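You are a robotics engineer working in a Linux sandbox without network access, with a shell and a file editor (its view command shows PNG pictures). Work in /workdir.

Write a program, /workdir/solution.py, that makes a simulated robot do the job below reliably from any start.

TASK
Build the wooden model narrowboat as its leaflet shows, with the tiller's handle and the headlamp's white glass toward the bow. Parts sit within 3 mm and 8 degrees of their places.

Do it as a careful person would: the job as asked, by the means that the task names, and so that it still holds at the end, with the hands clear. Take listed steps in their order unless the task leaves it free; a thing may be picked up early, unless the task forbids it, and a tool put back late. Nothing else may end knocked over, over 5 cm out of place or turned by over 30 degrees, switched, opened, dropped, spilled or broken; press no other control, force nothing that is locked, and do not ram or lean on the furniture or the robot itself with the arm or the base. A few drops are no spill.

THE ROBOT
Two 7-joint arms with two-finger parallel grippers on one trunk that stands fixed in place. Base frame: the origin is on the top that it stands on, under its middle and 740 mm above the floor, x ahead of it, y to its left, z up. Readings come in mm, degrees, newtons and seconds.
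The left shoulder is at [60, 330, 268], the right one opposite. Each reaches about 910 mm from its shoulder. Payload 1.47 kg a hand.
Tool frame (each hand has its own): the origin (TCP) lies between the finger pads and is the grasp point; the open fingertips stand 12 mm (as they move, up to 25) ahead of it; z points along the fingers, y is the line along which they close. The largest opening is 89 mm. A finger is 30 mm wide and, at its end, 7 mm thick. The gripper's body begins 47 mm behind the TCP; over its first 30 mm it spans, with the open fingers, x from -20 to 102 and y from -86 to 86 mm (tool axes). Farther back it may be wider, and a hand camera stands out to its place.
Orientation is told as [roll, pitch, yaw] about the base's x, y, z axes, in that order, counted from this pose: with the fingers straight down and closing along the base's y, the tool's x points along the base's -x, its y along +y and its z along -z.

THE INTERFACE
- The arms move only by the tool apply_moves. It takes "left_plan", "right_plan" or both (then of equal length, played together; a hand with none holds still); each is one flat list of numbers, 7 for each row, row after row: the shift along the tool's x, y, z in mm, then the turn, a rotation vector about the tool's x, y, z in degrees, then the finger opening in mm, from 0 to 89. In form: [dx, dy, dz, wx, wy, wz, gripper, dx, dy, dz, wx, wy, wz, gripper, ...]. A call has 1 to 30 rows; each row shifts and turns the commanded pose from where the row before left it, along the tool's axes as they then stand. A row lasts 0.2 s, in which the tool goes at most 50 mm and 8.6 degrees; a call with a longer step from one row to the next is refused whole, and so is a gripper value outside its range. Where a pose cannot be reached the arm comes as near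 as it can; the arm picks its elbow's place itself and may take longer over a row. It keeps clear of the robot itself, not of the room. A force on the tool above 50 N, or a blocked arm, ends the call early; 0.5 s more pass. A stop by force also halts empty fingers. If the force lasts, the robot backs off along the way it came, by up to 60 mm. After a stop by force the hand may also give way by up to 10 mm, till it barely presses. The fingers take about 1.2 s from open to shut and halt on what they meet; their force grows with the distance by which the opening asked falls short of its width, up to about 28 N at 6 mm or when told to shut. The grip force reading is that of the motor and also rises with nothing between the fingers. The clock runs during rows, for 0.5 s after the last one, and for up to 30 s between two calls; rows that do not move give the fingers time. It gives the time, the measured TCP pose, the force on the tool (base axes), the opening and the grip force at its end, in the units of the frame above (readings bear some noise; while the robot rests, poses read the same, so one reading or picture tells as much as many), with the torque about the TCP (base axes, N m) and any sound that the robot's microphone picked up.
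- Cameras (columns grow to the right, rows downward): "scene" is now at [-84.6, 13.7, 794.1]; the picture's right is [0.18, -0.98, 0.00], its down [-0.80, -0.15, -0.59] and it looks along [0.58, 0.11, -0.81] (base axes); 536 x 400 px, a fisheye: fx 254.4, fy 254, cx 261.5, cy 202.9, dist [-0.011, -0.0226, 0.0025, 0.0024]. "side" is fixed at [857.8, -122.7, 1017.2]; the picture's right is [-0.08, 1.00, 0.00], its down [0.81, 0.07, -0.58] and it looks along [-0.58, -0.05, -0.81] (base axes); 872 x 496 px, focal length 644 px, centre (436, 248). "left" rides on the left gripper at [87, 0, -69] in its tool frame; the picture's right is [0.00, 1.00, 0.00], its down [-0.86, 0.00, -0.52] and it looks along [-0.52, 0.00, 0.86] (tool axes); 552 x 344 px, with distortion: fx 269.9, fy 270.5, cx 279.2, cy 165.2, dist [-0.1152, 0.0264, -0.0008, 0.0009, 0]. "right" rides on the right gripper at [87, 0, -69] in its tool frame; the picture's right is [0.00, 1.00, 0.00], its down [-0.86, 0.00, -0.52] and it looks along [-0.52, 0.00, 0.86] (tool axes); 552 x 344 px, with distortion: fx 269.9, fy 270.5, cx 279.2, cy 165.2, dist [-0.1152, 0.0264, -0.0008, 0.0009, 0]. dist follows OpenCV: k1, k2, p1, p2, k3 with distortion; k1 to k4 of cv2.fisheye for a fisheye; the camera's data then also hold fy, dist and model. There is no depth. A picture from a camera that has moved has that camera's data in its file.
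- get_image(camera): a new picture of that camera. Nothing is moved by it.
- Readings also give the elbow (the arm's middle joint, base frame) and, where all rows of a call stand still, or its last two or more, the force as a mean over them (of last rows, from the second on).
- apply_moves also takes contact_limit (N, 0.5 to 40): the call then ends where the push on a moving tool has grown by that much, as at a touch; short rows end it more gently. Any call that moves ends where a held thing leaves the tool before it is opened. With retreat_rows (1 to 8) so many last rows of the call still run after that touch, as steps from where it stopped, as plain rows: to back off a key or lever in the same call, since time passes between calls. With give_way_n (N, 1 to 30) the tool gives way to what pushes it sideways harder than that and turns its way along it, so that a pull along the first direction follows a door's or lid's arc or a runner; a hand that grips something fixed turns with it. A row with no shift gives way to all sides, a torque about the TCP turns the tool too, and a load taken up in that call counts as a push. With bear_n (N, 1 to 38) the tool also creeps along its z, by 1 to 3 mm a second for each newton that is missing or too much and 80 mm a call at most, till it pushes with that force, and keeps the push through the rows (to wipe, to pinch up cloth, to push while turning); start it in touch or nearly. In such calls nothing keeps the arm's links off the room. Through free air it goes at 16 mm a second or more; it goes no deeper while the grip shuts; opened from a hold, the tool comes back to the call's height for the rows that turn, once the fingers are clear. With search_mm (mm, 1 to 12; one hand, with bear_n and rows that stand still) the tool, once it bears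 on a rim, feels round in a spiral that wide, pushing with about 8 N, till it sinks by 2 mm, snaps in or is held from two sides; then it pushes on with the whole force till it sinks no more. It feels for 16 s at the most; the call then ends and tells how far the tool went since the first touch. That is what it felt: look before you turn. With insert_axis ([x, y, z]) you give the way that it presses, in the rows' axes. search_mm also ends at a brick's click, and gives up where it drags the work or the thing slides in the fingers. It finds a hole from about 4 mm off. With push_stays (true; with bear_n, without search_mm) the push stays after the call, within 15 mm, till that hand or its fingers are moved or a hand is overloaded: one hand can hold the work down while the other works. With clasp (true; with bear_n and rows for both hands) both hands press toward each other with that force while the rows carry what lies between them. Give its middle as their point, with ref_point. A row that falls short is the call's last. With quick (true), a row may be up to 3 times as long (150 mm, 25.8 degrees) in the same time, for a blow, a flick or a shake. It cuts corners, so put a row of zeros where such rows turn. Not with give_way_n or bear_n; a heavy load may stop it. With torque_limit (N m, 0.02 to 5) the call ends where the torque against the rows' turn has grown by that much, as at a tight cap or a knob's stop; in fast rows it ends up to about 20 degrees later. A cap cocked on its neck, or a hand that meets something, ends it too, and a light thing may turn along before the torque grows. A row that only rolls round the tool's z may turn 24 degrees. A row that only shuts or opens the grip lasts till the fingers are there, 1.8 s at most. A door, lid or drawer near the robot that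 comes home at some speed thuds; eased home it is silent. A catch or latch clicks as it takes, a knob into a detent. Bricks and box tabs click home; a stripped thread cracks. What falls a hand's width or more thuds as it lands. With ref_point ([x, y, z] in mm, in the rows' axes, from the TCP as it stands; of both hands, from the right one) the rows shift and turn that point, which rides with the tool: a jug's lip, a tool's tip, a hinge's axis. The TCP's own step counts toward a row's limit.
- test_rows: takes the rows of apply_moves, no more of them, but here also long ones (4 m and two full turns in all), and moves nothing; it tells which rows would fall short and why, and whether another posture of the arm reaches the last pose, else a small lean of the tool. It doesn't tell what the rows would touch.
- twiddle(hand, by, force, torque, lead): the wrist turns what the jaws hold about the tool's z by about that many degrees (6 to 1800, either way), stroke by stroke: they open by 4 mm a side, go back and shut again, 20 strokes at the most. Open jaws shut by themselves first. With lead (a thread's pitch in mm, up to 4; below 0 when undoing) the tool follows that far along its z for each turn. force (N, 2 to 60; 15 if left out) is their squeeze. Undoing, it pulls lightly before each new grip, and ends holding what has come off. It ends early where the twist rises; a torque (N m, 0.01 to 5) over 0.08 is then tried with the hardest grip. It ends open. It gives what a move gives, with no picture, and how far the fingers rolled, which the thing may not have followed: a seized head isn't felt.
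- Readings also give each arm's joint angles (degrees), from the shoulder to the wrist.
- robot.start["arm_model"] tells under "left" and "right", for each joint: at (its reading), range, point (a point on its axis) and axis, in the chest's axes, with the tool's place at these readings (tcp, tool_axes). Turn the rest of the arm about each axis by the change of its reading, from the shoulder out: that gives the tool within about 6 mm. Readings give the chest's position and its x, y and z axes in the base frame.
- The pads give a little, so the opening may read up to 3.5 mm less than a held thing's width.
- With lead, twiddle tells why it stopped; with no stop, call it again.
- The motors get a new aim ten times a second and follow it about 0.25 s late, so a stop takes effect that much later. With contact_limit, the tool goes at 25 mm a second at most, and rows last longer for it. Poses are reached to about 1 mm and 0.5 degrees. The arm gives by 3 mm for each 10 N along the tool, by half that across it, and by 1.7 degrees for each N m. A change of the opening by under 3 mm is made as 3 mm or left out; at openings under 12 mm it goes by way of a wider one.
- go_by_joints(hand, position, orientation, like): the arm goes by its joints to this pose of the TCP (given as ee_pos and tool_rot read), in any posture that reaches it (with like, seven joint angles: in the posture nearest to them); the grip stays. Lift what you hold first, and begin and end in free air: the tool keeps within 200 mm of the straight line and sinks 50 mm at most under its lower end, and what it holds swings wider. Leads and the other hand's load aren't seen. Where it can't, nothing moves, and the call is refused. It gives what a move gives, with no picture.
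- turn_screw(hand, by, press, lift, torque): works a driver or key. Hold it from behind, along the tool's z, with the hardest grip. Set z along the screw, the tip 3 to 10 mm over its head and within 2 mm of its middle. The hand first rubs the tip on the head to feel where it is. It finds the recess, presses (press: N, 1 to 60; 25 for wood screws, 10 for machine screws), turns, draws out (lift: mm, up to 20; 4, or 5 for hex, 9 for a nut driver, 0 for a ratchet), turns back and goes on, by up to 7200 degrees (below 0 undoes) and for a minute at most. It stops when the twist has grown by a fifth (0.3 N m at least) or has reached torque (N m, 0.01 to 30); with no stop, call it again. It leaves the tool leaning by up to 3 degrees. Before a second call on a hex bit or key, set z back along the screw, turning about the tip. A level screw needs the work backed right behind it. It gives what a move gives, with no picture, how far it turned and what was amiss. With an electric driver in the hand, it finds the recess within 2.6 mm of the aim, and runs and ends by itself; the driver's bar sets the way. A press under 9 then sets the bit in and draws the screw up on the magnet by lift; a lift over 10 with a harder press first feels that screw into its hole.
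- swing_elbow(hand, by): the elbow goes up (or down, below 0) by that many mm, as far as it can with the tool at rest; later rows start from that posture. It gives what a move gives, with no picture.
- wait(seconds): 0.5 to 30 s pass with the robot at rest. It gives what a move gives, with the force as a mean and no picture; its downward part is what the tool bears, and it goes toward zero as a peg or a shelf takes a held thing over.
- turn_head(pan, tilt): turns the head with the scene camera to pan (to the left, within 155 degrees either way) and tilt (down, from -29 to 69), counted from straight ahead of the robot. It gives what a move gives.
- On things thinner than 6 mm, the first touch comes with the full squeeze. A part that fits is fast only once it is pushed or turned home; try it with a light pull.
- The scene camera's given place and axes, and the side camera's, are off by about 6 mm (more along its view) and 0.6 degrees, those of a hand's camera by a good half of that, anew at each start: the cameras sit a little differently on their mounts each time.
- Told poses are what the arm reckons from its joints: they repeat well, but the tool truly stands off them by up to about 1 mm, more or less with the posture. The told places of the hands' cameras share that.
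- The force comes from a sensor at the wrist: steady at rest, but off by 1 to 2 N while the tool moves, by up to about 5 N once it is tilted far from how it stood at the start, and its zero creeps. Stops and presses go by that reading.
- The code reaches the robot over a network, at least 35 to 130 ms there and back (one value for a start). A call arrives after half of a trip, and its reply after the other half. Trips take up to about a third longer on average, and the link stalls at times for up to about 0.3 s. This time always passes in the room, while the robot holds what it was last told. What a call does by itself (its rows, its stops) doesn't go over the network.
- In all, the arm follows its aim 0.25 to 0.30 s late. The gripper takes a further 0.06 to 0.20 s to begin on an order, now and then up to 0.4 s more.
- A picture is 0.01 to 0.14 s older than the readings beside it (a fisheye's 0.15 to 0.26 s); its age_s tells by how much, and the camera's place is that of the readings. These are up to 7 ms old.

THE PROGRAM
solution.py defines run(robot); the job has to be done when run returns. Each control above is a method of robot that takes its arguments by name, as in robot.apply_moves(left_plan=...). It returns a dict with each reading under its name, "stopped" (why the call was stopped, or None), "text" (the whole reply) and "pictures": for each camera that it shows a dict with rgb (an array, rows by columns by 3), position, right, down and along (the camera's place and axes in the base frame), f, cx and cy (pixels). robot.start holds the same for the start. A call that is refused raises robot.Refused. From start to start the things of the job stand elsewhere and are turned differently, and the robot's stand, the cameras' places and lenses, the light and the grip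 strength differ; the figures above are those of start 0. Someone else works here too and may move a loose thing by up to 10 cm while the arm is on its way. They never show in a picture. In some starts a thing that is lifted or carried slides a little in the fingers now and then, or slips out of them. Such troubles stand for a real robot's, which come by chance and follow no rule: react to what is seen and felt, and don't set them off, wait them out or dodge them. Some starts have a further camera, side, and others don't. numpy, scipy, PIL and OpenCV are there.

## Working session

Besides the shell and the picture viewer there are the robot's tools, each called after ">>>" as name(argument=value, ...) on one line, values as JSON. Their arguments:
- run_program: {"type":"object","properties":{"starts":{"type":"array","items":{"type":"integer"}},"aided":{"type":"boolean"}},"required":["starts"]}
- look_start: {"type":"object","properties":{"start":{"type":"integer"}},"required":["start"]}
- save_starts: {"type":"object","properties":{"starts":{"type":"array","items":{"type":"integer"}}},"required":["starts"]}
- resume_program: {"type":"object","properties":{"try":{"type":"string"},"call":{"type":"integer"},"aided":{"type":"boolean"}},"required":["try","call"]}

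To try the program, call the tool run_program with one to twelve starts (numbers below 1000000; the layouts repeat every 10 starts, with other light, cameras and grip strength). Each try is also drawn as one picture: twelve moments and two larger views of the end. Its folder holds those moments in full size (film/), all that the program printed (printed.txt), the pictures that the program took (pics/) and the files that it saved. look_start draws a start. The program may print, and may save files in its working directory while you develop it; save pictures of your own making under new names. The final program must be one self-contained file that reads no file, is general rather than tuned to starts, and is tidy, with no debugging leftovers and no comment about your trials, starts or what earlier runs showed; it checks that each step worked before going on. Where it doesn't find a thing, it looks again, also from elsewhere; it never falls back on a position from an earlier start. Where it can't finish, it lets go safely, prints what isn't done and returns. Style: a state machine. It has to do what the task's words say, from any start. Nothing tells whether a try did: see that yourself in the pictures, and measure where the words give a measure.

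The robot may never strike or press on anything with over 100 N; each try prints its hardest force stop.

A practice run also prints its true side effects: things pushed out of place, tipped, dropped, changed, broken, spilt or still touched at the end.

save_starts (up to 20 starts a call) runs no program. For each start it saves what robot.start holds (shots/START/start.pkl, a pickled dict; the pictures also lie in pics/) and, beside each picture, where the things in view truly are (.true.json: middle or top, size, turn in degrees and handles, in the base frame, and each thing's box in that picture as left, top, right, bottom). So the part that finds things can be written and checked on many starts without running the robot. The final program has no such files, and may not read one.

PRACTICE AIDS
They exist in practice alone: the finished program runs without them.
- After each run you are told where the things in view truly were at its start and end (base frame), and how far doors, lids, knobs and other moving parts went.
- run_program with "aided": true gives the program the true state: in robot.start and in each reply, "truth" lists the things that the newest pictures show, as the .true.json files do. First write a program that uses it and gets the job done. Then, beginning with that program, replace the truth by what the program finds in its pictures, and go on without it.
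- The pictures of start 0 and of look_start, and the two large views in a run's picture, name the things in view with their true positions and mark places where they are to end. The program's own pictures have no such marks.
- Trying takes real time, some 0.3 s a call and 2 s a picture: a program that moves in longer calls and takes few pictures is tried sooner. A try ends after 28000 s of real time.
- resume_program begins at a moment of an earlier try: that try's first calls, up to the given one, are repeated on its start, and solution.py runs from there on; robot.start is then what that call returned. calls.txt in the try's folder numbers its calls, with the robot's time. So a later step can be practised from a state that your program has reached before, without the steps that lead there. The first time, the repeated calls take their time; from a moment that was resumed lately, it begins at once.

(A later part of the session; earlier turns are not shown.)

>>> run_program(starts=[220,221,222,223,224,225,226,227,228,229], aided=true)

```text
start 220: the program ran to its end; ended at 1336 s after 747 calls; force stops 0; side effects: none; picture: runs/033_start220/film.png
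truly, at the start (base frame, mm): model hull middle [210.0, -70.0, 26.0], turned -77.0 degrees; red cabin middle [381.0, 282.0, 21.0], turned 128.0 degrees; blue cabin middle [366.0, 375.0, 17.0], turned -8.0 degrees; green cabin middle [193.0, 228.0, 21.0], turned 97.0 degrees; cabin roof middle [368.0, -77.0, 21.0], turned -82.0 degrees; model chimney middle [424.0, -538.0, 7.0], turned 30.0 degrees; model water can middle [137.0, -500.0, 10.0], turned 63.0 degrees; mushroom vent middle [375.0, -241.0, 12.0], turned -156.0 degrees; mushroom vent middle [515.0, -353.0, 12.0], turned 147.0 degrees; model life ring middle [177.0, -457.0, 5.0], turned 163.0 degrees; model tiller middle [381.0, -346.0, 6.0], turned 152.0 degrees; bow board middle [257.0, -500.0, 32.0], turned -91.0 degrees; model headlamp middle [171.0, -315.0, 18.0], turned -96.0 degrees; model boat leaflet middle [535.0, -63.0, 133.0], turned -91.0 degrees; roof rest middle [368.0, -77.0, 6.0], turned -82.0 degrees; peg board middle [294.0, -423.0, 8.0], turned -91.0 degrees
truly, at the end (base frame, mm): model hull middle [210.0, -70.0, 26.0], turned -77.0 degrees; red cabin middle [187.0, 32.0, 63.0], turned 103.0 degrees; blue cabin middle [201.0, -28.0, 59.0], turned -77.0 degrees; green cabin middle [220.0, -111.0, 63.0], turned 103.0 degrees; cabin roof middle [206.0, -52.0, 85.0], turned -76.0 degrees; model chimney middle [181.0, 53.0, 98.0], turned -21.0 degrees; model water can middle [194.0, 2.0, 93.0], turned -6.0 degrees; mushroom vent middle [203.0, -37.0, 88.0], turned -109.0 degrees; mushroom vent middle [230.0, -151.0, 88.0], turned -137.0 degrees; model life ring middle [213.0, -78.0, 89.0], turned -133.0 degrees; model tiller middle [174.0, 87.0, 63.0], turned -77.0 degrees; bow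 board middle [238.0, -192.0, 58.0], turned 102.0 degrees; model headlamp middle [247.0, -229.0, 51.0], turned -78.0 degrees
The narrowboat is built.

start 221: the program ran to its end; ended at 1397 s after 785 calls; force stops 0; side effects: none; picture: runs/033_start221/film.png
truly, at the start (base frame, mm): model hull middle [205.0, 80.0, 26.0], turned -90.0 degrees; red cabin middle [408.0, 454.0, 21.0], turned -66.0 degrees; blue cabin middle [282.0, 543.0, 17.0], turned -70.0 degrees; green cabin middle [229.0, 377.0, 21.0], turned -15.0 degrees; cabin roof middle [322.0, 109.0, 21.0], turned 87.0 degrees; model chimney middle [97.0, -151.0, 7.0], turned 116.0 degrees; model water can middle [322.0, -56.0, 10.0], turned -78.0 degrees; mushroom vent middle [372.0, -215.0, 12.0], turned -169.0 degrees; mushroom vent middle [58.0, -229.0, 12.0], turned -53.0 degrees; model life ring middle [330.0, -410.0, 5.0], turned 158.0 degrees; model tiller middle [367.0, -281.0, 6.0], turned 168.0 degrees; bow board middle [207.0, -379.0, 32.0], turned -92.0 degrees; model headlamp middle [110.0, -41.0, 18.0], turned 164.0 degrees; model boat leaflet middle [489.0, 127.0, 133.0], turned -92.0 degrees; black relay middle [570.0, -220.0, 26.0], turned 0.0 degrees; large orange fuse middle [624.0, -165.0, 23.0], turned -90.0 degrees
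truly, at the end (base frame, mm): model hull middle [205.0, 80.0, 26.0], turned -90.0 degrees; red cabin middle [205.0, 185.0, 63.0], turned -90.0 degrees; blue cabin middle [205.0, 124.0, 59.0], turned -90.0 degrees; green cabin middle [205.0, 38.0, 63.0], turned -90.0 degrees; cabin roof middle [206.0, 100.0, 85.0], turned -90.0 degrees; model chimney middle [206.0, 208.0, 98.0], turned 56.0 degrees; model water can middle [206.0, 156.0, 93.0], turned -52.0 degrees; mushroom vent middle [206.0, 116.0, 88.0], turned -117.0 degrees; mushroom vent middle [206.0, -1.0, 88.0], turned -95.0 degrees; model life ring middle [206.0, 72.0, 89.0], turned -119.0 degrees; model tiller middle [205.0, 241.0, 63.0], turned -90.0 degrees; bow board middle [205.0, -45.0, 58.0], turned -90.0 degrees; model headlamp middle [205.0, -82.0, 51.0], turned -90.0 degrees
The narrowboat is built.

start 222: the program ran to its end; ended at 1976 s after 1009 calls; force stops 0; side effects: none; picture: runs/033_start222/film.png
truly, at the start (base frame, mm): model hull middle [264.0, -89.0, 26.0], turned -91.0 degrees; red cabin middle [445.0, 209.0, 21.0], turned -177.0 degrees; blue cabin middle [117.0, -11.0, 17.0], turned -24.0 degrees; green cabin middle [212.0, 222.0, 21.0], turned -92.0 degrees; cabin roof middle [376.0, -31.0, 21.0], turned -86.0 degrees; model chimney middle [104.0, -197.0, 7.0], turned -145.0 degrees; model water can middle [345.0, -296.0, 10.0], turned -167.0 degrees; mushroom vent middle [159.0, -467.0, 12.0], turned -51.0 degrees; mushroom vent middle [174.0, -398.0, 12.0], turned 112.0 degrees; model life ring middle [420.0, -318.0, 5.0], turned -89.0 degrees; model tiller middle [265.0, -587.0, 6.0], turned 173.0 degrees; bow board middle [255.0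, -503.0, 32.0], turned -90.0 degrees; model headlamp middle [123.0, -568.0, 18.0], turned 8.0 degrees; model boat leaflet middle [543.0, -50.0, 133.0], turned -91.0 degrees; roof rest middle [376.0, -31.0, 6.0], turned -86.0 degrees; large orange fuse middle [674.0, -315.0, 23.0], turned -90.0 degrees
truly, at the end (base frame, mm): model hull middle [195.0, -58.0, 26.0], turned -82.0 degrees; red cabin middle [180.0, 47.0, 63.0], turned 99.0 degrees; blue cabin middle [188.0, -14.0, 59.0], turned -80.0 degrees; green cabin middle [293.0, 92.0, 21.0], turned 3.0 degrees; cabin roof middle [416.0, 5.0, 21.0], turned -93.0 degrees; model chimney middle [104.0, -197.0, 7.0], turned -145.0 degrees; model water can middle [345.0, -296.0, 10.0], turned -167.0 degrees; mushroom vent middle [159.0, -467.0, 12.0], turned -51.0 degrees; mushroom vent middle [174.0, -398.0, 12.0], turned 112.0 degrees; model life ring middle [420.0, -318.0, 5.0], turned -89.0 degrees; model tiller middle [171.0, 103.0, 63.0], turned -82.0 degrees; bow board middle [212.0, -181.0, 58.0], turned -82.0 degrees; model headlamp middle [218.0, -218.0, 51.0], turned -81.0 degrees
Setback in ALIGN: a move of the right hand ended early: stopped in row 2 (right hand): the force on the tool changed by as much as was asked; the commanded pose now lies on the row's line, as far along as the tool got
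Setback in CARRY: the right arm was stopped on its way: stopped in row 8 (right hand): the held thing left the tool; the commanded pose is now the measured one
Setback in ALIGN: the boat is not where it was
Setback in ALIGN: the boat is not where it was
Setback in GRASP: the fingers met something at the tiller
Setback in GRASP: the fingers met something at the tiller
Setback in ALIGN: the boat is not where it was
Setback in CARRY: the right arm was stopped on its way: stopped in row 8 (right hand): the held thing left the tool; the commanded pose is now the measured one
Not done: green cabin, roof, chimney, water can, vent, vent, life ring

start 223: the program ran to its end; ended at 1343 s after 750 calls; force stops 0; side effects: none; picture: runs/033_start223/film.png
truly, at the start (base frame, mm): model hull middle [245.0, 16.0, 26.0], turned -90.0 degrees; red cabin middle [104.0, 174.0, 21.0], turned -101.0 degrees; blue cabin middle [394.0, 355.0, 17.0], turned 5.0 degrees; green cabin middle [518.0, 343.0, 21.0], turned -83.0 degrees; cabin roof middle [357.0, 16.0, 21.0], turned -85.0 degrees; model chimney middle [126.0, 91.0, 7.0], turned -35.0 degrees; model water can middle [459.0, -222.0, 10.0], turned -149.0 degrees; mushroom vent middle [421.0, -265.0, 12.0], turned -6.0 degrees; mushroom vent middle [388.0, -147.0, 12.0], turned 55.0 degrees; model life ring middle [182.0, -284.0, 5.0], turned -169.0 degrees; model tiller middle [348.0, -187.0, 6.0], turned -154.0 degrees; bow board middle [255.0, -403.0, 32.0], turned -90.0 degrees; model headlamp middle [83.0, -133.0, 18.0], turned 80.0 degrees; model boat leaflet middle [526.0, 38.0, 133.0], turned -92.0 degrees; roof rest middle [357.0, 16.0, 6.0], turned -85.0 degrees; peg board middle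 [290.0, -325.0, 8.0], turned -90.0 degrees
truly, at the end (base frame, mm): model hull middle [245.0, 16.0, 26.0], turned -90.0 degrees; red cabin middle [245.0, 121.0, 63.0], turned 90.0 degrees; blue cabin middle [244.0, 60.0, 59.0], turned -90.0 degrees; green cabin middle [245.0, -25.0, 63.0], turned 91.0 degrees; cabin roof middle [245.0, 35.0, 85.0], turned -90.0 degrees; model chimney middle [244.0, 143.0, 98.0], turned 72.0 degrees; model water can middle [245.0, 91.0, 93.0], turned -36.0 degrees; mushroom vent middle [245.0, 51.0, 88.0], turned 43.0 degrees; mushroom vent middle [246.0, -66.0, 88.0], turned 79.0 degrees; model life ring middle [245.0, 8.0, 89.0], turned 120.0 degrees; model tiller middle [244.0, 178.0, 63.0], turned -89.0 degrees; bow board middle [246.0, -109.0, 58.0], turned -90.0 degrees; model headlamp middle [246.0, -146.0, 51.0], turned -90.0 degrees
The narrowboat is built.

start 224: the program ran to its end; ended at 1438 s after 791 calls; force stops 0; side effects: none; picture: runs/033_start224/film.png
truly, at the start (base frame, mm): model hull middle [256.0, 29.0, 26.0], turned -90.0 degrees; red cabin middle [481.0, 340.0, 21.0], turned 77.0 degrees; blue cabin middle [283.0, 466.0, 17.0], turned 102.0 degrees; green cabin middle [253.0, 339.0, 21.0], turned 158.0 degrees; cabin roof middle [389.0, 68.0, 21.0], turned -86.0 degrees; model chimney middle [99.0, -64.0, 7.0], turned 63.0 degrees; model water can middle [408.0, -383.0, 10.0], turned -41.0 degrees; mushroom vent middle [135.0, -9.0, 12.0], turned -157.0 degrees; mushroom vent middle [387.0, -144.0, 12.0], turned 20.0 degrees; model life ring middle [310.0, -328.0, 5.0], turned 50.0 degrees; model tiller middle [460.0, -235.0, 6.0], turned 176.0 degrees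; bow board middle [162.0, -416.0, 32.0], turned -104.0 degrees; model headlamp middle [382.0, -215.0, 18.0], turned -153.0 degrees; model boat leaflet middle [547.0, 44.0, 133.0], turned -90.0 degrees; roof rest middle [389.0, 68.0, 6.0], turned -86.0 degrees; grey relay middle [620.0, -360.0, 26.0], turned 0.0 degrees
truly, at the end (base frame, mm): model hull middle [256.0, 29.0, 26.0], turned -90.0 degrees; red cabin middle [257.0, 135.0, 63.0], turned 90.0 degrees; blue cabin middle [257.0, 73.0, 59.0], turned 90.0 degrees; green cabin middle [256.0, -12.0, 63.0], turned 90.0 degrees; cabin roof middle [256.0, 50.0, 85.0], turned -90.0 degrees; model chimney middle [256.0, 157.0, 98.0], turned 54.0 degrees; model water can middle [256.0, 106.0, 93.0], turned -39.0 degrees; mushroom vent middle [255.0, -51.0, 88.0], turned 180.0 degrees; mushroom vent middle [255.0, 66.0, 88.0], turned 45.0 degrees; model life ring middle [256.0, 22.0, 89.0], turned 93.0 degrees; model tiller middle [257.0, 191.0, 63.0], turned -90.0 degrees; bow board middle [256.0, -95.0, 58.0], turned 90.0 degrees; model headlamp middle [255.0, -133.0, 51.0], turned -90.0 degrees
The narrowboat is built.

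start 225: the program ran to its end; ended at 1224 s after 687 calls; force stops 0; side effects: none; picture: runs/033_start225/film.png
truly, at the start (base frame, mm): model hull middle [245.0, 113.0, 26.0], turned -93.0 degrees; red cabin middle [405.0, 516.0, 21.0], turned 45.0 degrees; blue cabin middle [354.0, 367.0, 17.0], turned -3.0 degrees; green cabin middle [204.0, 464.0, 21.0], turned -147.0 degrees; cabin roof middle [379.0, 137.0, 21.0], turned -87.0 degrees; model chimney middle [438.0, -181.0, 7.0], turned -54.0 degrees; model water can middle [84.0, -128.0, 10.0], turned 81.0 degrees; mushroom vent middle [24.0, 81.0, 12.0], turned -145.0 degrees; mushroom vent middle [497.0, -288.0, 12.0], turned 9.0 degrees; model life ring middle [241.0, -182.0, 21.0], turned -177.0 degrees; model tiller middle [522.0, -153.0, 6.0], turned 47.0 degrees; bow board middle [255.0, -303.0, 32.0], turned -90.0 degrees; model headlamp middle [384.0, -52.0, 18.0], turned -93.0 degrees; model boat leaflet middle [528.0, 140.0, 133.0], turned -89.0 degrees; roof rest middle [379.0, 137.0, 6.0], turned -87.0 degrees; peg board middle [290.0, -225.0, 8.0], turned -90.0 degrees
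truly, at the end (base frame, mm): model hull middle [245.0, 113.0, 26.0], turned -93.0 degrees; red cabin middle [251.0, 218.0, 63.0], turned 87.0 degrees; blue cabin middle [248.0, 158.0, 59.0], turned -93.0 degrees; green cabin middle [243.0, 72.0, 63.0], turned 87.0 degrees; cabin roof middle [246.0, 133.0, 85.0], turned -93.0 degrees; model chimney middle [252.0, 241.0, 98.0], turned 68.0 degrees; model water can middle [249.0, 189.0, 93.0], turned -116.0 degrees; mushroom vent middle [247.0, 149.0, 88.0], turned -168.0 degrees; mushroom vent middle [241.0, 32.0, 88.0], turned 65.0 degrees; model life ring middle [244.0, 105.0, 89.0], turned -65.0 degrees; model tiller middle [254.0, 274.0, 63.0], turned -94.0 degrees; bow board middle [239.0, -12.0, 58.0], turned -93.0 degrees; model headlamp middle [237.0, -49.0, 51.0], turned -93.0 degrees
The narrowboat is built.

start 226: the program ran to its end; ended at 1204 s after 693 calls; force stops 0; side effects: none; picture: runs/033_start226/film.png
truly, at the start (base frame, mm): model hull middle [255.0, -70.0, 26.0], turned -90.0 degrees; red cabin middle [124.0, 88.0, 21.0], turned -46.0 degrees; blue cabin middle [224.0, 403.0, 17.0], turned -101.0 degrees; green cabin middle [275.0, 256.0, 21.0], turned -36.0 degrees; cabin roof middle [369.0, -33.0, 21.0], turned -92.0 degrees; model chimney middle [411.0, -426.0, 7.0], turned 66.0 degrees; model water can middle [523.0, -311.0, 10.0], turned -152.0 degrees; mushroom vent middle [477.0, -459.0, 12.0], turned -146.0 degrees; mushroom vent middle [45.0, -476.0, 12.0], turned 81.0 degrees; model life ring middle [367.0, -444.0, 15.0], turned 85.0 degrees; model tiller middle [403.0, -288.0, 6.0], turned 81.0 degrees; bow board middle [255.0, -503.0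, 32.0], turned -90.0 degrees; model headlamp middle [172.0, -461.0, 18.0], turned -152.0 degrees; model boat leaflet middle [531.0, -22.0, 133.0], turned -90.0 degrees; roof rest middle [369.0, -33.0, 6.0], turned -92.0 degrees; peg board middle [290.0, -425.0, 8.0], turned -90.0 degrees
truly, at the end (base frame, mm): model hull middle [255.0, -70.0, 26.0], turned -90.0 degrees; red cabin middle [255.0, 35.0, 63.0], turned -90.0 degrees; blue cabin middle [255.0, -26.0, 59.0], turned 90.0 degrees; green cabin middle [255.0, -112.0, 63.0], turned -90.0 degrees; cabin roof middle [256.0, -51.0, 85.0], turned -90.0 degrees; model chimney middle [255.0, 57.0, 98.0], turned 172.0 degrees; model water can middle [255.0, 5.0, 93.0], turned -36.0 degrees; mushroom vent middle [256.0, -35.0, 88.0], turned -76.0 degrees; mushroom vent middle [256.0, -152.0, 88.0], turned -172.0 degrees; model life ring middle [256.0, -78.0, 89.0], turned -147.0 degrees; model tiller middle [255.0, 91.0, 63.0], turned -90.0 degrees; bow board middle [255.0, -195.0, 58.0], turned 90.0 degrees; model headlamp middle [255.0, -232.0, 51.0], turned -90.0 degrees
The narrowboat is built.

start 227: the program ran to its end; ended at 1305 s after 757 calls; force stops 0; side effects: none; picture: runs/033_start227/film.png
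truly, at the start (base frame, mm): model hull middle [224.0, 27.0, 26.0], turned -93.0 degrees; red cabin middle [462.0, 328.0, 21.0], turned -78.0 degrees; blue cabin middle [465.0, 478.0, 17.0], turned -59.0 degrees; green cabin middle [207.0, 373.0, 21.0], turned 109.0 degrees; cabin roof middle [367.0, 62.0, 21.0], turned -92.0 degrees; model chimney middle [403.0, -146.0, 7.0], turned -126.0 degrees; model water can middle [296.0, -140.0, 10.0], turned 101.0 degrees; mushroom vent middle [494.0, -330.0, 12.0], turned 108.0 degrees; mushroom vent middle [87.0, -160.0, 12.0], turned -63.0 degrees; model life ring middle [396.0, -466.0, 5.0], turned -127.0 degrees; model tiller middle [390.0, -258.0, 6.0], turned 129.0 degrees; bow board middle [229.0, -441.0, 32.0], turned -86.0 degrees; model headlamp middle [475.0, -215.0, 18.0], turned 39.0 degrees; model boat leaflet middle [534.0, 34.0, 133.0], turned -92.0 degrees; roof rest middle [367.0, 62.0, 6.0], turned -92.0 degrees; peg board middle [259.0, -360.0, 8.0], turned -86.0 degrees
truly, at the end (base frame, mm): model hull middle [224.0, 27.0, 26.0], turned -93.0 degrees; red cabin middle [230.0, 132.0, 63.0], turned 87.0 degrees; blue cabin middle [227.0, 70.0, 59.0], turned -93.0 degrees; green cabin middle [222.0, -14.0, 63.0], turned 87.0 degrees; cabin roof middle [226.0, 47.0, 85.0], turned -93.0 degrees; model chimney middle [231.0, 154.0, 98.0], turned 65.0 degrees; model water can middle [229.0, 102.0, 93.0], turned -115.0 degrees; mushroom vent middle [220.0, -55.0, 88.0], turned 166.0 degrees; mushroom vent middle [226.0, 63.0, 88.0], turned -39.0 degrees; model life ring middle [225.0, 20.0, 89.0], turned -4.0 degrees; model tiller middle [233.0, 188.0, 63.0], turned -93.0 degrees; bow board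 middle [217.0, -98.0, 58.0], turned 87.0 degrees; model headlamp middle [215.0, -135.0, 51.0], turned -93.0 degrees
The narrowboat is built.

start 228: the program ran to its end; ended at 1536 s after 830 calls; force stops 0; side effects: none; picture: runs/033_start228/film.png
truly, at the start (base frame, mm): model hull middle [269.0, 189.0, 26.0], turned -89.0 degrees; red cabin middle [63.0, 129.0, 21.0], turned -58.0 degrees; blue cabin middle [343.0, 479.0, 17.0], turned 27.0 degrees; green cabin middle [136.0, 507.0, 21.0], turned 78.0 degrees; cabin roof middle [372.0, 137.0, 21.0], turned -89.0 degrees; model chimney middle [546.0, -305.0, 7.0], turned -52.0 degrees; model water can middle [488.0, -176.0, 10.0], turned 137.0 degrees; mushroom vent middle [406.0, -153.0, 12.0], turned 50.0 degrees; mushroom vent middle [161.0, -283.0, 12.0], turned 82.0 degrees; model life ring middle [184.0, -230.0, 5.0], turned -154.0 degrees; model tiller middle [227.0, -44.0, 6.0], turned -113.0 degrees; bow board middle [257.0, -287.0, 32.0], turned -92.0 degrees; model headlamp middle [88.0, -234.0, 18.0], turned 120.0 degrees; model boat leaflet middle [541.0, 151.0, 133.0], turned -91.0 degrees; black relay middle [620.0, -170.0, 26.0], turned 0.0 degrees; roof rest middle [372.0, 137.0, 6.0], turned -89.0 degrees
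truly, at the end (base frame, mm): model hull middle [269.0, 189.0, 26.0], turned -89.0 degrees; red cabin middle [268.0, 294.0, 63.0], turned -89.0 degrees; blue cabin middle [268.0, 233.0, 59.0], turned -90.0 degrees; green cabin middle [269.0, 147.0, 63.0], turned 90.0 degrees; cabin roof middle [269.0, 209.0, 85.0], turned -90.0 degrees; model chimney middle [268.0, 316.0, 98.0], turned -43.0 degrees; model water can middle [269.0, 264.0, 93.0], turned -49.0 degrees; mushroom vent middle [270.0, 108.0, 88.0], turned -169.0 degrees; mushroom vent middle [269.0, 224.0, 88.0], turned 90.0 degrees; model life ring middle [270.0, 181.0, 89.0], turned -123.0 degrees; model tiller middle [267.0, 351.0, 63.0], turned -90.0 degrees; bow board middle [269.0, 64.0, 58.0], turned -90.0 degrees; model headlamp middle [270.0, 26.0, 51.0], turned -90.0 degrees
The narrowboat is built.

start 229: the program ran to its end; ended at 1455 s after 795 calls; force stops 0; side effects: none; picture: runs/033_start229/film.png
truly, at the start (base frame, mm): model hull middle [205.0, -20.0, 26.0], turned -90.0 degrees; red cabin middle [246.0, 258.0, 21.0], turned -45.0 degrees; blue cabin middle [76.0, 204.0, 17.0], turned 38.0 degrees; green cabin middle [382.0, 304.0, 21.0], turned -46.0 degrees; cabin roof middle [330.0, -19.0, 21.0], turned -92.0 degrees; model chimney middle [106.0, -80.0, 7.0], turned 135.0 degrees; model water can middle [351.0, -330.0, 10.0], turned -108.0 degrees; mushroom vent middle [384.0, -478.0, 12.0], turned -173.0 degrees; mushroom vent middle [322.0, -267.0, 12.0], turned -142.0 degrees; model life ring middle [289.0, -181.0, 5.0], turned 108.0 degrees; model tiller middle [105.0, -217.0, 6.0], turned 85.0 degrees; bow board middle [179.0, -446.0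, 32.0], turned -87.0 degrees; model headlamp middle [376.0, -380.0, 18.0], turned 88.0 degrees; model boat leaflet middle [483.0, -7.0, 133.0], turned -88.0 degrees; roof rest middle [330.0, -19.0, 6.0], turned -92.0 degrees; peg board middle [210.0, -367.0, 8.0], turned -87.0 degrees
truly, at the end (base frame, mm): model hull middle [205.0, -20.0, 26.0], turned -90.0 degrees; red cabin middle [205.0, 85.0, 63.0], turned -90.0 degrees; blue cabin middle [205.0, 24.0, 59.0], turned 90.0 degrees; green cabin middle [205.0, -62.0, 63.0], turned -90.0 degrees; cabin roof middle [205.0, -1.0, 85.0], turned -91.0 degrees; model chimney middle [206.0, 107.0, 98.0], turned -109.0 degrees; model water can middle [205.0, 55.0, 93.0], turned -39.0 degrees; mushroom vent middle [203.0, -102.0, 88.0], turned -81.0 degrees; mushroom vent middle [205.0, 15.0, 88.0], turned -148.0 degrees; model life ring middle [205.0, -28.0, 89.0], turned 128.0 degrees; model tiller middle [205.0, 141.0, 63.0], turned -91.0 degrees; bow board middle [205.0, -145.0, 58.0], turned 90.0 degrees; model headlamp middle [205.0, -182.0, 51.0], turned -89.0 degrees
The narrowboat is built.
```

```bash
cd /workdir && cat dev/lg2.sh dev/lg3.sh; grep -v shown runs/033_start222/log.txt | cut -c1-170 | sed -n 1,175p
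```

```text
#!/bin/bash
# short log: plans, troubles, searches, inserts
grep -E "plan |DROP|true-lost|TROUBLE|stock|inspect|searched|pushed|descended|no route|REFUSED|touched|examine .* 3 |slid|== (FINISH|REVIEW)|Traceback|Error" /workdir/runs/$1*/log.txt | grep -v -E "${2:-NOTHING}" | sed 's/^ *//; s/; the commanded pose.*//; s/\(\.[0-9]\)[0-9]\b/\1/g' | cut -c1-${W:-135}
#!/bin/bash
# lg3.sh RUN FROM TO : very short log between two calls
grep -E "plan |DROP|true-lost|TROUBLE|inspect|searched|no route|REFUSED|touched|slid|Traceback|Error|check |${X:-NOTHING}" /workdir/runs/$1*/log.txt | awk -v a=${2:-0} -v b=${3:-99999} '{c=substr($2,2)+0} c>=a&&c<=b' | sed -E 's/^ *[0-9]+ //; s/; the commanded pose.*//; s/([0-9]{2})\.[0-9]+/\1/g; s/(\.[0-9])[0-9]\b/\1/g; s/(model|mushroom|cabin|water|life|the|of|held thing) //g; s/ +/ /g; s/TROUBLE.*practice.*/./; s/stopped in row.*force.*/FORCE/' | grep -v '^c[0-9]* \.$' | awk '{k=$0; sub(/^c[0-9]+ /,"",k); gsub(/[-0-9.]+/,"",k); if (k!=p && k!=pp || k!=ppp) print; ppp=pp; pp=p; p=k}' | cut -c1-${W:-110}
    0 c0 == START  t=0
    1 c2 == SURVEY  t=2
   55 c40 calibration 5 0.86 0.56
   55 c40 calibrated left <-1.72 1.17 -5.34 | 0.18 -0.37 -0.23> <264.86 -90.05 -0.08 | 0.01 -0.00 -90.34>
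   55 c40 == SURVEY  t=62
  114 c88 calibration 5 0.88 0.60
  114 c88 calibrated right <-0.77 1.48 -0.49 | -0.14 0.19 -0.13> <264.15 -88.54 0.21 | 0.12 0.04 -90.58>
  114 c88 == SURVEY  t=139
  114 c88 == TAKE_STOCK  t=139
  243 c99 inspect [344.74 -294.92 12.00] water can 3 water can@[344.80 -295.90 10.80]t92m0.68
  281 c113 inspect [418.61 -315.83 12.00] life ring 3 life ring@[420.00 -317.90 4.80]t0m0.73
  363 c123 inspect [173.94 -397.51 12.00] vent 3 vent@[173.90 -397.80 11.60]t2m0.90
  432 c132 inspect [155.55 -464.18 12.00] vent 3 vent@[158.60 -466.40 11.70]t1m0.88
  473 c143 inspect [253.90 -499.13 27.86] bow board 3 bow board@[254.70 -502.80 31.60]t0m0.73
  520 c156 inspect [278.48 -563.34 12.00] tiller 3 tiller@[264.60 -586.60 6.80]t90m0.85
  590 c166 inspect [115.76 -563.94 12.00] headlamp 3 headlamp@[123.80 -567.30 18.70]t0m0.83
  645 c181 inspect [107.53 -201.21 12.00] chimney 3 chimney@[104.30 -197.00 7.30]t90m0.70
  645 c181 stock 15 missing ()
  645 c181 == CHOOSE  t=387
  645 c181 == PLAN red cabin t=387
  648 c181 plan red cabin@[444.90 208.30 21.50]t0m0.74 right 45.23 seat 56 30.00 29.90
  648 c181 == APPROACH red cabin t=387
  651 c184 == GRASP red cabin t=396
  652 c186 sight 0.97 [445.63 209.35 21.33] (1.31 0.88)
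  655 c190 sight 0.84 [445.60 209.19 21.38] (0.17 0.26)
  656 c191 shut 56.00 56 [0.20 0.40 0.40]
  657 c192 == CARRY red cabin t=406
  664 c197 == ALIGN red cabin t=416
  666 c200   true-held [-0.57 0.01 -0.48] tool [-0.25 0.57 0.41] tilt 0 0.27 yaw 89.00 89.25
  667 c200 held 0.95 [0.05 0.61 -0.02] [0.11 -0.37 -0.30] 
  671 c203   true-held [-0.16 -0.26 -0.53] tool [-0.04 0.16 0.59] tilt 0 0.38 yaw 89.00 89.57
  673 c203 held 0.97 [0.08 0.58 0.00] [0.18 -0.49 -0.20] 
  674 c203 boat 0.89 464 <264.24 -89.13 0.17 | -0.03 -0.01 -90.58>
  678 c207   true-held [0.57 -0.03 0.12] tool [0.08 -0.57 -0.10] tilt 1 0.17 yaw 89.00 89.52
  679 c207 held 0.93 [0.01 0.54 0.02] [0.16 -0.78 -0.41] 
  680 c207 boat 0.87 580 <264.24 -88.84 0.22 | -0.01 0.01 -90.60>
  680 c207 == INSERT red cabin t=430
  682 c209 after settle [-0.16 -0.40 10.94] 0.45
  683 c210   stopped apply_moves stopped in row 11 (right hand): the force on the tool changed by as much as was asked; the commanded pose now lies on the row's line, as 
  683 c210 descended [-0.12 0.02 0.01] [0.30 -0.60 2.10]
  683 c210 == RELEASE red cabin t=436
  684 c212 == CHECK red cabin t=440
  686 c214 boat 0.93 166 <264.17 -88.95 0.29 | 0.05 0.07 -90.59>
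  686 c214 examine red cabin 1 0.99 (0.29 2.27)
  686 c214 check [-0.88 -0.36 -0.50] (0.59 1.93)
  686 c214 == CHOOSE red cabin t=441
  686 c214 == CHOOSE red cabin t=441
  686 c214 == PLAN blue cabin t=441
  689 c214 plan blue cabin@[117.70 -11.10 17.30]t0m0.90 right 40.67 seat 56 30.00 30.07
  689 c214 == APPROACH blue cabin t=441
  693 c219 == GRASP blue cabin t=453
  694 c221 sight 0.95 0.31 [117.33 -10.47 17.37] (0.84 0.54)
  696 c225 sight 0.91 [117.40 -10.84 17.04] (0.49 0.16)
  697 c226 shut 56.00 56 [-0.10 -0.10 0.80]
  698 c227 == CARRY blue cabin t=463
  702 c230 == ALIGN blue cabin t=470
  705 c233   true-held [-0.17 0.52 0.28] tool [0.59 -0.17 0.02] tilt 0 0.23 yaw -90.00 -90.55
  705 c233 held 0.87 [0.01 0.53 0.05] [0.02 0.94 -0.06] 
  709 c236   true-held [-1.29 0.09 0.02] tool [0.08 -1.29 0.02] tilt 0 1.16 yaw -90.00 -90.38
  709 c236 held 0.94 [-0.01 0.50 0.07] [0.12 0.95 0.06] 
  710 c236 boat 0.85 611 <264.20 -88.30 -0.36 | 0.19 0.21 -90.58>
  715 c240   true-held [-0.31 0.76 0.23] tool [0.78 -0.31 0.16] tilt 1 0.14 yaw -91.00 -90.54
  716 c240 held 0.90 [0.04 0.54 0.06] [0.19 0.58 0.00] 
  717 c240 boat 0.85 723 <264.12 -88.22 -0.25 | 0.00 0.33 -90.58>
  718 c240 == INSERT blue cabin t=483
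  719 c241 after settle [0.11 0.34 10.76] 0.19
  721 c242   stopped apply_moves stopped in row 11 (right hand): the force on the tool changed by as much as was asked; the commanded pose now lies on the row's line, as 
  721 c242 descended [0.34 1.03 0.06] [0.20 -0.60 0.50]
  721 c242 == RELEASE blue cabin t=489
  722 c244 == CHECK blue cabin t=492
  723 c246 boat 0.93 192 <264.24 -88.31 0.59 | 0.05 0.19 -90.60>
  724 c246 examine blue cabin 1 0.97 (1.09 0.55)
  724 c246 check [-0.15 -0.04 -1.02] (1.04 0.54)
  724 c246 == CHOOSE blue cabin t=493
  724 c246 == CHOOSE blue cabin t=493
  724 c246 == PLAN green cabin t=493
  726 c246 plan green cabin@[211.90 220.60 21.30]t1m0.86 right 15.52 seat 56 0.00 0.18
  726 c246 == APPROACH green cabin t=493
  728 c249 == GRASP green cabin t=500
  730 c251 sight 0.95 [212.66 222.61 21.20] (2.14 0.63)
  733 c255 sight 0.70 [212.53 222.37 21.32] (0.30 0.38)
  734 c256 shut 56.00 56 [0.20 -0.30 -0.10]
  735 c257 == CARRY green cabin t=510
  744 c265 == ALIGN green cabin t=525
  747 c268   true-held [0.22 4.29 -31.18] tool [4.19 0.23 31.19] tilt 18 0.51 yaw -91.00 89.40
  748 c268 held 0.08 [-0.34 0.20 -0.41] [0.27 1.96 0.62] 
  751 c271   true-held [-0.08 5.63 -32.08] tool [5.52 -0.09 32.10] tilt 20 2.49 yaw -91.00 88.77
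  752 c271 held 0.08 [0.04 0.17 0.02] [-0.34 -0.75 0.43] 
  753 c271 boat 0.71 377 <264.34 -88.36 0.19 | 0.16 0.26 -90.51>
  755 c273   stopped apply_moves stopped in row 2 (right hand): the force on the tool changed by as much as was asked; the commanded pose now lies on the row's line, as f
  755 c273 TROUBLE a move of the right hand ended early: stopped in row 2 (right hand): the force on the tool changed by as much as was asked; the commanded pose now lies
  755 c273 == RECOVER green cabin t=537
  757 c274 == CARRY green cabin t=539
  761 c276   stopped apply_moves stopped in row 8 (right hand): the held thing left the tool; the commanded pose is now the measured one
  761 c276 TROUBLE the right arm was stopped on its way: stopped in row 8 (right hand): the held thing left the tool; the commanded pose is now the measured one
  761 c276 == RECOVER green cabin t=544
  762 c279 == CHOOSE green cabin t=550
  762 c279 == SEARCH green cabin t=550
  772 c283   true-lost green cabin [350.00 4.00 25.00] hull [-93.23 84.81 24.47] tilt 151 yaw -93.00
  775 c286 examine roof 2 0.06 (3.25 5.78)
  819 c297 inspect [402.28 -29.10 20.44] roof 3 roof@[402.00 -29.20 20.30]t0m0.77
  819 c297 stock (green cabin@[346.60 5.30 22.40]t0m0.67) missing ()
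  819 c297 == CHOOSE green cabin t=586
  819 c297 == PLAN green cabin t=586
  832 c297 plan green cabin@[346.60 5.30 22.40]t0m0.67 right 0.55 detour DRAG 0.00 0.00
  832 c297 == APPROACH green cabin t=586
  837 c299 == DRAG green cabin t=604
  840 c301   stopped apply_moves stopped in row 8 (right hand): the force on the tool changed by as much as was asked; the commanded pose now lies on the row's line, as f
  844 c304 == CHOOSE green cabin t=616
  844 c304 == SEARCH green cabin t=616
  849 c308   true-lost green cabin [356.00 43.00 21.00] hull [-132.27 90.46 20.29] tilt 173 yaw -89.00
  852 c311 examine roof 2 0.18 (6.48 4.48)
  873 c322 inspect [351.75 43.48 21.12] green cabin 3 green cabin@[355.90 43.20 21.00]t173m0.90
  873 c322 stock (green cabin@[355.90 43.20 21.00]t173m0.90) missing ()
  873 c322 == CHOOSE green cabin t=649
  873 c322 == PLAN green cabin t=649
  879 c322 plan green cabin@[355.90 43.20 21.00]t173m0.90 right 1349.98 detour 56 15.35 25.97
  879 c322 == APPROACH green cabin t=649
  883 c325 == GRASP green cabin t=662
  884 c327 sight 0.94 [355.79 42.90 20.87] (0.47 0.18)
  887 c331 sight 0.83 [355.67 42.93 21.20] (0.35 0.22)
  888 c332 shut 56.00 56 [0.10 0.60 0.20]
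  889 c333 == CARRY green cabin t=671
  909 c348 == SET_DOWN green cabin t=699
  911 c350   true-held [0.91 -0.27 -3.37] tool [-1.45 0.02 3.18] tilt 164 164.43 yaw -120.00 -120.19
  913 c350 held 0.83 [-0.44 -0.57 -0.36] [0.24 0.22 -0.14] 
  916 c352   stopped apply_moves stopped in row 8 (right hand): the force on the tool changed by as much as was asked; the commanded pose now lies on the row's line, as f
  916 c352 == RELEASE green cabin t=705
  917 c354 == CHECK green cabin t=709
  919 c356 examine green cabin 1 0.75 (1.24 4.24)
  919 c356 check [284.24 213.45 3.33] (363.62 164.72)
  919 c356 == CHOOSE green cabin t=710
  919 c356 == PLAN green cabin t=710
  933 c356 plan green cabin@[479.40 -420.50 23.70]t163m0.00 right 120.74 detour 56 21.54 75.00
  933 c356 == APPROACH green cabin t=710
  938 c359 == GRASP green cabin t=724
  939 c361 sight 0.96 [479.57 -420.22 20.33] (3.38 0.59)
  942 c365 sight 0.88 [479.70 -420.36 20.75] (0.46 0.27)
  943 c366 shut 56.00 56 [-0.20 0.20 -0.40]
  945 c367 == CARRY green cabin t=734
  953 c372 == SET_DOWN green cabin t=744
  954 c374   true-held [0.29 0.38 0.15] tool [0.20 0.44 0.14] tilt 90 90.09 yaw -175.00 -75.81
  958 c374 held 0.81 [0.28 0.57 -0.05] [-0.16 -0.00 0.10] 
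  962 c376   stopped apply_moves stopped in row 10 (right hand): the force on the tool changed by as much as was asked; the commanded pose now lies on the row's line, as 
  962 c376 == RELEASE green cabin t=751
  964 c378 == CHECK green cabin t=754
  966 c380 examine green cabin 1 0.98 (1.25 0.20)
  966 c380 check [304.97 228.03 19.40] (359.95 94.16)
  966 c380 == CHOOSE green cabin t=755
  966 c380 == PLAN green cabin t=755
  974 c380 plan green cabin@[478.90 -418.90 59.70]t90m0.00 right 65.37 seat 56 75.00 14.73
  974 c380 == APPROACH green cabin t=755
  987 c386 == GRASP green cabin t=771
  989 c388 sight 0.82 [479.65 -420.29 60.15] (1.69 0.18)
  992 c392 sight 0.76 [479.58 -420.03 59.83] (0.41 0.30)
  993 c393 shut 56.00 56 [0.30 1.70 0.20]
  994 c394 == CARRY green cabin t=781
 1007 c402 == ALIGN green cabin t=796
 1009 c405   true-held [-0.67 -0.27 -0.61] tool [-0.11 -0.66 0.66] tilt 0 0.22 yaw -91.00 -90.70
 1012 c405 held 0.70 [-0.11 0.43 -0.04] [-0.40 -0.10 0.05] 
 1016 c408   true-held [-0.70 0.34 -0.27] tool [0.39 -0.70 0.18] tilt 0 0.42 yaw -91.00 -90.65
 1020 c408 held 0.62 [-0.13 0.38 -0.08] [-0.33 -0.12 0.10] 
 1020 c408 boat 0.23 331 <262.39 -88.83 0.17 | 0.13 0.07 -91.71>
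 1020 c408 TROUBLE the boat is not where it was
 1020 c408 == RECOVER green cabin t=805
 1022 c409 == CARRY green cabin t=808
 1032 c417 == SET_DOWN green cabin t=823
 1033 c419   true-held [1.01 0.12 0.29] tool [0.38 -0.94 0.31] tilt 90 89.70 yaw 94.00 98.41
 1034 c419 held 0.73 [-0.04 0.42 0.04] [-0.48 -0.05 0.07] 
 1037 c421   stopped apply_moves stopped in row 7 (right hand): the force on the tool changed by as much as was asked; the commanded pose now lies on the row's line, as f
 1037 c421 == RELEASE green cabin t=828
 1038 c423 == CHECK green cabin t=832
 1038 c423 == CHOOSE green cabin t=832
 1038 c423 == SEARCH green cabin t=832
 1061 c429   true-lost green cabin [481.00 -420.00 60.00] hull [329.41 219.55 61.61] tilt 90 yaw -61.00
```

```bash
cd /workdir && grep -v -E "shown|stopped apply|== (CHOOSE|APPROACH|GRASP|RELEASE|CHECK|INSERT|SET_DOWN|RECOVER|CARRY)|shut |after settle|descended" runs/033_start222/log.txt | cut -c1-150 | awk '{c=substr($2,2)+0} c>=423&&c<=800' | sed -E 's/^ *[0-9]+ //' | head -130; grep -n "c268\|c271" runs/033_start222/log.txt | grep shown
```

```text
c423 == SEARCH green cabin t=832
c429   true-lost green cabin [481.00 -420.00 60.00] hull [329.41 219.55 61.61] tilt 90 yaw -61.00
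c432 stock (green cabin@[480.30 -419.30 59.90]t90m0.95) missing ()
c432 == PLAN green cabin t=852
c432 plan green cabin@[480.30 -419.30 59.90]t90m0.95 right 760.86 detour 56 75.00 15.00
c438 sight 0.81 [481.05 -420.02 59.93] (1.13 0.53)
c442 sight 0.73 [480.88 -419.76 59.97] (0.32 0.23)
c457   true-held [-0.33 -0.05 -0.23] tool [0.01 -0.33 0.23] tilt 0 0.47 yaw -90.00 -90.22
c457 held 0.62 [-0.06 0.55 -0.11] [0.08 -0.03 -0.00] 
c462 examine green cabin 1 0.08 (0.27 2.27)
c462 == SEARCH green cabin t=924
c466   true-lost green cabin [286.00 -81.00 28.00] hull [197.53 167.25 24.68] tilt 90 yaw -92.00
c469 examine roof 2 0.74 (1.19 0.22)
c469 stock (green cabin@[278.10 -80.00 28.20]t90m0.80) missing ()
c469 == PLAN green cabin t=933
c469 plan green cabin@[278.10 -80.00 28.20]t90m0.80 right 1077.09 detour 39.60 0.00 0.00
c473 sight 0.78 [278.26 -80.35 28.32] (0.48 0.48)
c477 sight 0.64 [278.16 -80.52 27.97] (0.40 0.13)
c486   true-held [0.93 -0.43 -0.43] tool [0.09 1.02 0.43] tilt 89 90.10 yaw -120.00 58.21
c486 held 0.11 [-0.16 -0.80 2.42] [-0.63 0.14 -0.23] slid
c492 examine green cabin 1 0.21 (1.30 6.13)
c492 == SEARCH green cabin t=983
c496   true-lost green cabin [286.00 150.00 28.00] hull [174.25 397.07 25.53] tilt 90 yaw -120.00
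c499 examine roof 2 0.85 (1.54 0.94)
c499 stock (green cabin@[286.70 150.50 28.20]t90m0.92) missing ()
c499 == PLAN green cabin t=992
c499 plan green cabin@[286.70 150.50 28.20]t90m0.92 right 1065.62 detour 58.44 0.00 0.00
c503 sight 0.71 [286.85 150.42 27.99] (0.16 0.16)
c507 sight 0.63 [287.01 150.32 28.31] (0.37 0.34)
c518   true-held [4.26 2.04 -1.91] tool [0.38 -4.72 1.91] tilt 89 90.02 yaw 121.00 -89.67
c518 held 0.09 [-0.36 0.38 -0.41] [-0.06 -0.12 -0.49] 
c524 examine green cabin 1 0.07 (1.05 2.79)
c524 == SEARCH green cabin t=1040
c529   true-lost green cabin [350.00 256.00 28.00] hull [227.23 508.98 24.81] tilt 90 yaw 121.00
c532 stock (green cabin@[350.40 256.70 28.00]t90m0.92) missing ()
c532 == PLAN green cabin t=1055
c532 plan green cabin@[350.40 256.70 28.00]t90m0.92 right 1053.50 detour 59.08 0.00 0.00
c536 sight 0.71 [350.24 256.32 27.43] (0.71 0.53)
c540 sight 0.54 [350.26 256.31 28.43] (0.99 0.33)
c549   true-held [-2.33 -3.19 -1.55] tool [-0.43 3.93 1.54] tilt 89 90.28 yaw -30.00 0.73
c549 held 0.05 [0.45 -0.43 0.48] [0.18 0.22 -0.85] 
c554 examine green cabin 1 0.04 (0.52 2.65)
c554 == SEARCH green cabin t=1098
c558   true-lost green cabin [259.00 161.00 21.00] hull [146.16 405.30 19.04] tilt 164 yaw -36.00
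c561 examine roof 2 0.61 (1.58 0.76)
c571 inspect [259.12 161.21 20.57] green cabin 3 green cabin@[258.90 161.20 20.60]t164m0.93
c571 stock (green cabin@[258.90 161.20 20.60]t164m0.93) missing ()
c571 == PLAN green cabin t=1129
c571 plan green cabin@[258.90 161.20 20.60]t164m0.93 right 1058.22 detour 56 33.49 60.00
c576 sight 0.96 [258.42 161.38 20.50] (0.73 0.23)
c580 sight 0.92 [258.50 161.19 21.01] (0.55 0.25)
c596   true-held [-0.85 0.14 0.23] tool [0.62 0.13 0.62] tilt 90 89.67 yaw 60.00 -143.10
c596 held 0.94 [-0.05 0.47 0.03] [-0.21 -0.02 0.14] 
c602 examine green cabin 1 0.04 (0.57 1.75)
c602 == SEARCH tiller t=1189
c607   true-lost model tiller [265.00 -587.00 6.00] hull [227.26 -338.25 1.19] tilt 90 yaw 173.00
c610 examine roof 2 0.64 (2.35 0.21)
c610 stock (tiller@[264.60 -586.60 6.80]t90m0.85) missing ()
c610 == PLAN tiller t=1200
c610 plan tiller@[264.60 -586.60 6.80]t90m0.85 right 143.60 seat 12 15.00 76.02
c618 sight 0.66 [264.50 -587.49 5.49] (1.04 2.36)
c622 sight 0.54 [264.90 -586.34 6.59] (1.64 0.38)
c638 == ALIGN tiller t=1264
c640   true-held [4.49 -0.78 -0.95] tool [0.17 0.32 4.64] tilt 1 1.77 yaw 84.00 84.31
c640 held 0.22 [0.99 0.45 3.70] [-0.62 -2.56 -0.18] slid
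c640 boat 0.27 353 <69.38 -225.56 -0.71 | 0.02 -0.06 -5.08>
c640 TROUBLE the boat is not where it was
c656   true-held [-0.33 -0.10 -0.66] tool [0.04 -0.32 0.68] tilt 93 92.00 yaw 173.00 173.27
c656 held 0.45 [-0.10 0.03 -0.07] [-0.45 -0.30 0.38] 
c660 == SEARCH tiller t=1305
c676 inspect [275.26 -587.13 12.00] tiller 3 tiller@[264.40 -586.80 6.60]t90m0.79
c676 stock (tiller@[264.40 -586.80 6.60]t90m0.79) missing ()
c676 == PLAN tiller t=1343
c676 plan tiller@[264.40 -586.80 6.60]t90m0.79 right 111.36 detour 12 0.00 0.00
c682 sight 0.77 [264.17 -586.76 6.54] (0.58 0.90)
c686 sight 0.64 [264.11 -587.16 6.93] (0.56 1.04)
c707   true-held [-0.29 1.11 -0.89] tool [-1.14 -0.16 0.89] tilt 90 90.35 yaw -157.00 -157.10
c707 held 0.71 [-0.03 0.36 -0.07] [-0.07 0.20 0.36] 
c712 examine tiller 1 0.01 (1.51 3.13)
c712 == SEARCH tiller t=1413
c716   true-lost model tiller [264.00 -65.00 17.00] hull [239.11 178.08 14.58] tilt 90 yaw 140.00
c719 examine roof 2 0.87 (1.01 0.39)
c729 inspect [265.00 -64.28 12.00] tiller 3 tiller@[264.40 -65.20 17.80]t89m0.60
c729 stock (tiller@[264.40 -65.20 17.80]t89m0.60) missing ()
c729 == PLAN tiller t=1444
c729 plan tiller@[264.40 -65.20 17.80]t89m0.60 right 114.20 seat 12 0.00 89.92
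c735 sight 0.62 [264.13 -65.92 16.78] (0.81 1.16)
c737 touched (11.29 0.53)
c737 TROUBLE the fingers met something at the tiller
c738 == SEARCH tiller t=1477
c745 examine green cabin 2 0.91 (0.17 0.45)
c745 examine roof 2 0.84 (0.10 0.05)
c752   true-lost model tiller [265.00 -65.00 17.00] hull [240.10 177.94 14.57] tilt 90 yaw 76.00
c755 inspect [265.63 -64.42 12.00] tiller 3 tiller@[264.80 -65.00 18.20]t90m0.61
c755 stock (tiller@[264.80 -65.00 18.20]t90m0.61) missing ()
c755 == PLAN tiller t=1504
c755 plan tiller@[264.80 -65.00 18.20]t90m0.61 right 130.35 seat 12 0.00 89.92
c761 sight 0.62 [264.46 -65.76 17.04] (0.85 0.93)
c763 touched (8.49 0.26)
c763 TROUBLE the fingers met something at the tiller
c764 == SEARCH tiller t=1540
c771 examine green cabin 2 0.92 (0.17 0.43)
c771 examine roof 2 0.88 (0.04 0.16)
c781 inspect [266.20 -64.54 12.00] tiller 3 tiller@[265.20 -64.90 18.20]t91m0.63
c781 stock (tiller@[265.20 -64.90 18.20]t91m0.63) missing ()
c781 == PLAN tiller t=1567
c781 plan tiller@[265.20 -64.90 18.20]t91m0.63 right 140.11 seat 12 15.00 74.92
c787 sight 0.50 [264.57 -66.34 16.86] (1.59 1.43)
c791 sight 0.40 [265.14 -65.27 18.09] (1.73 0.63)
107:  748 c268   shown o021
110:  752 c271   shown o022
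112:  753 c271   shown o023
```

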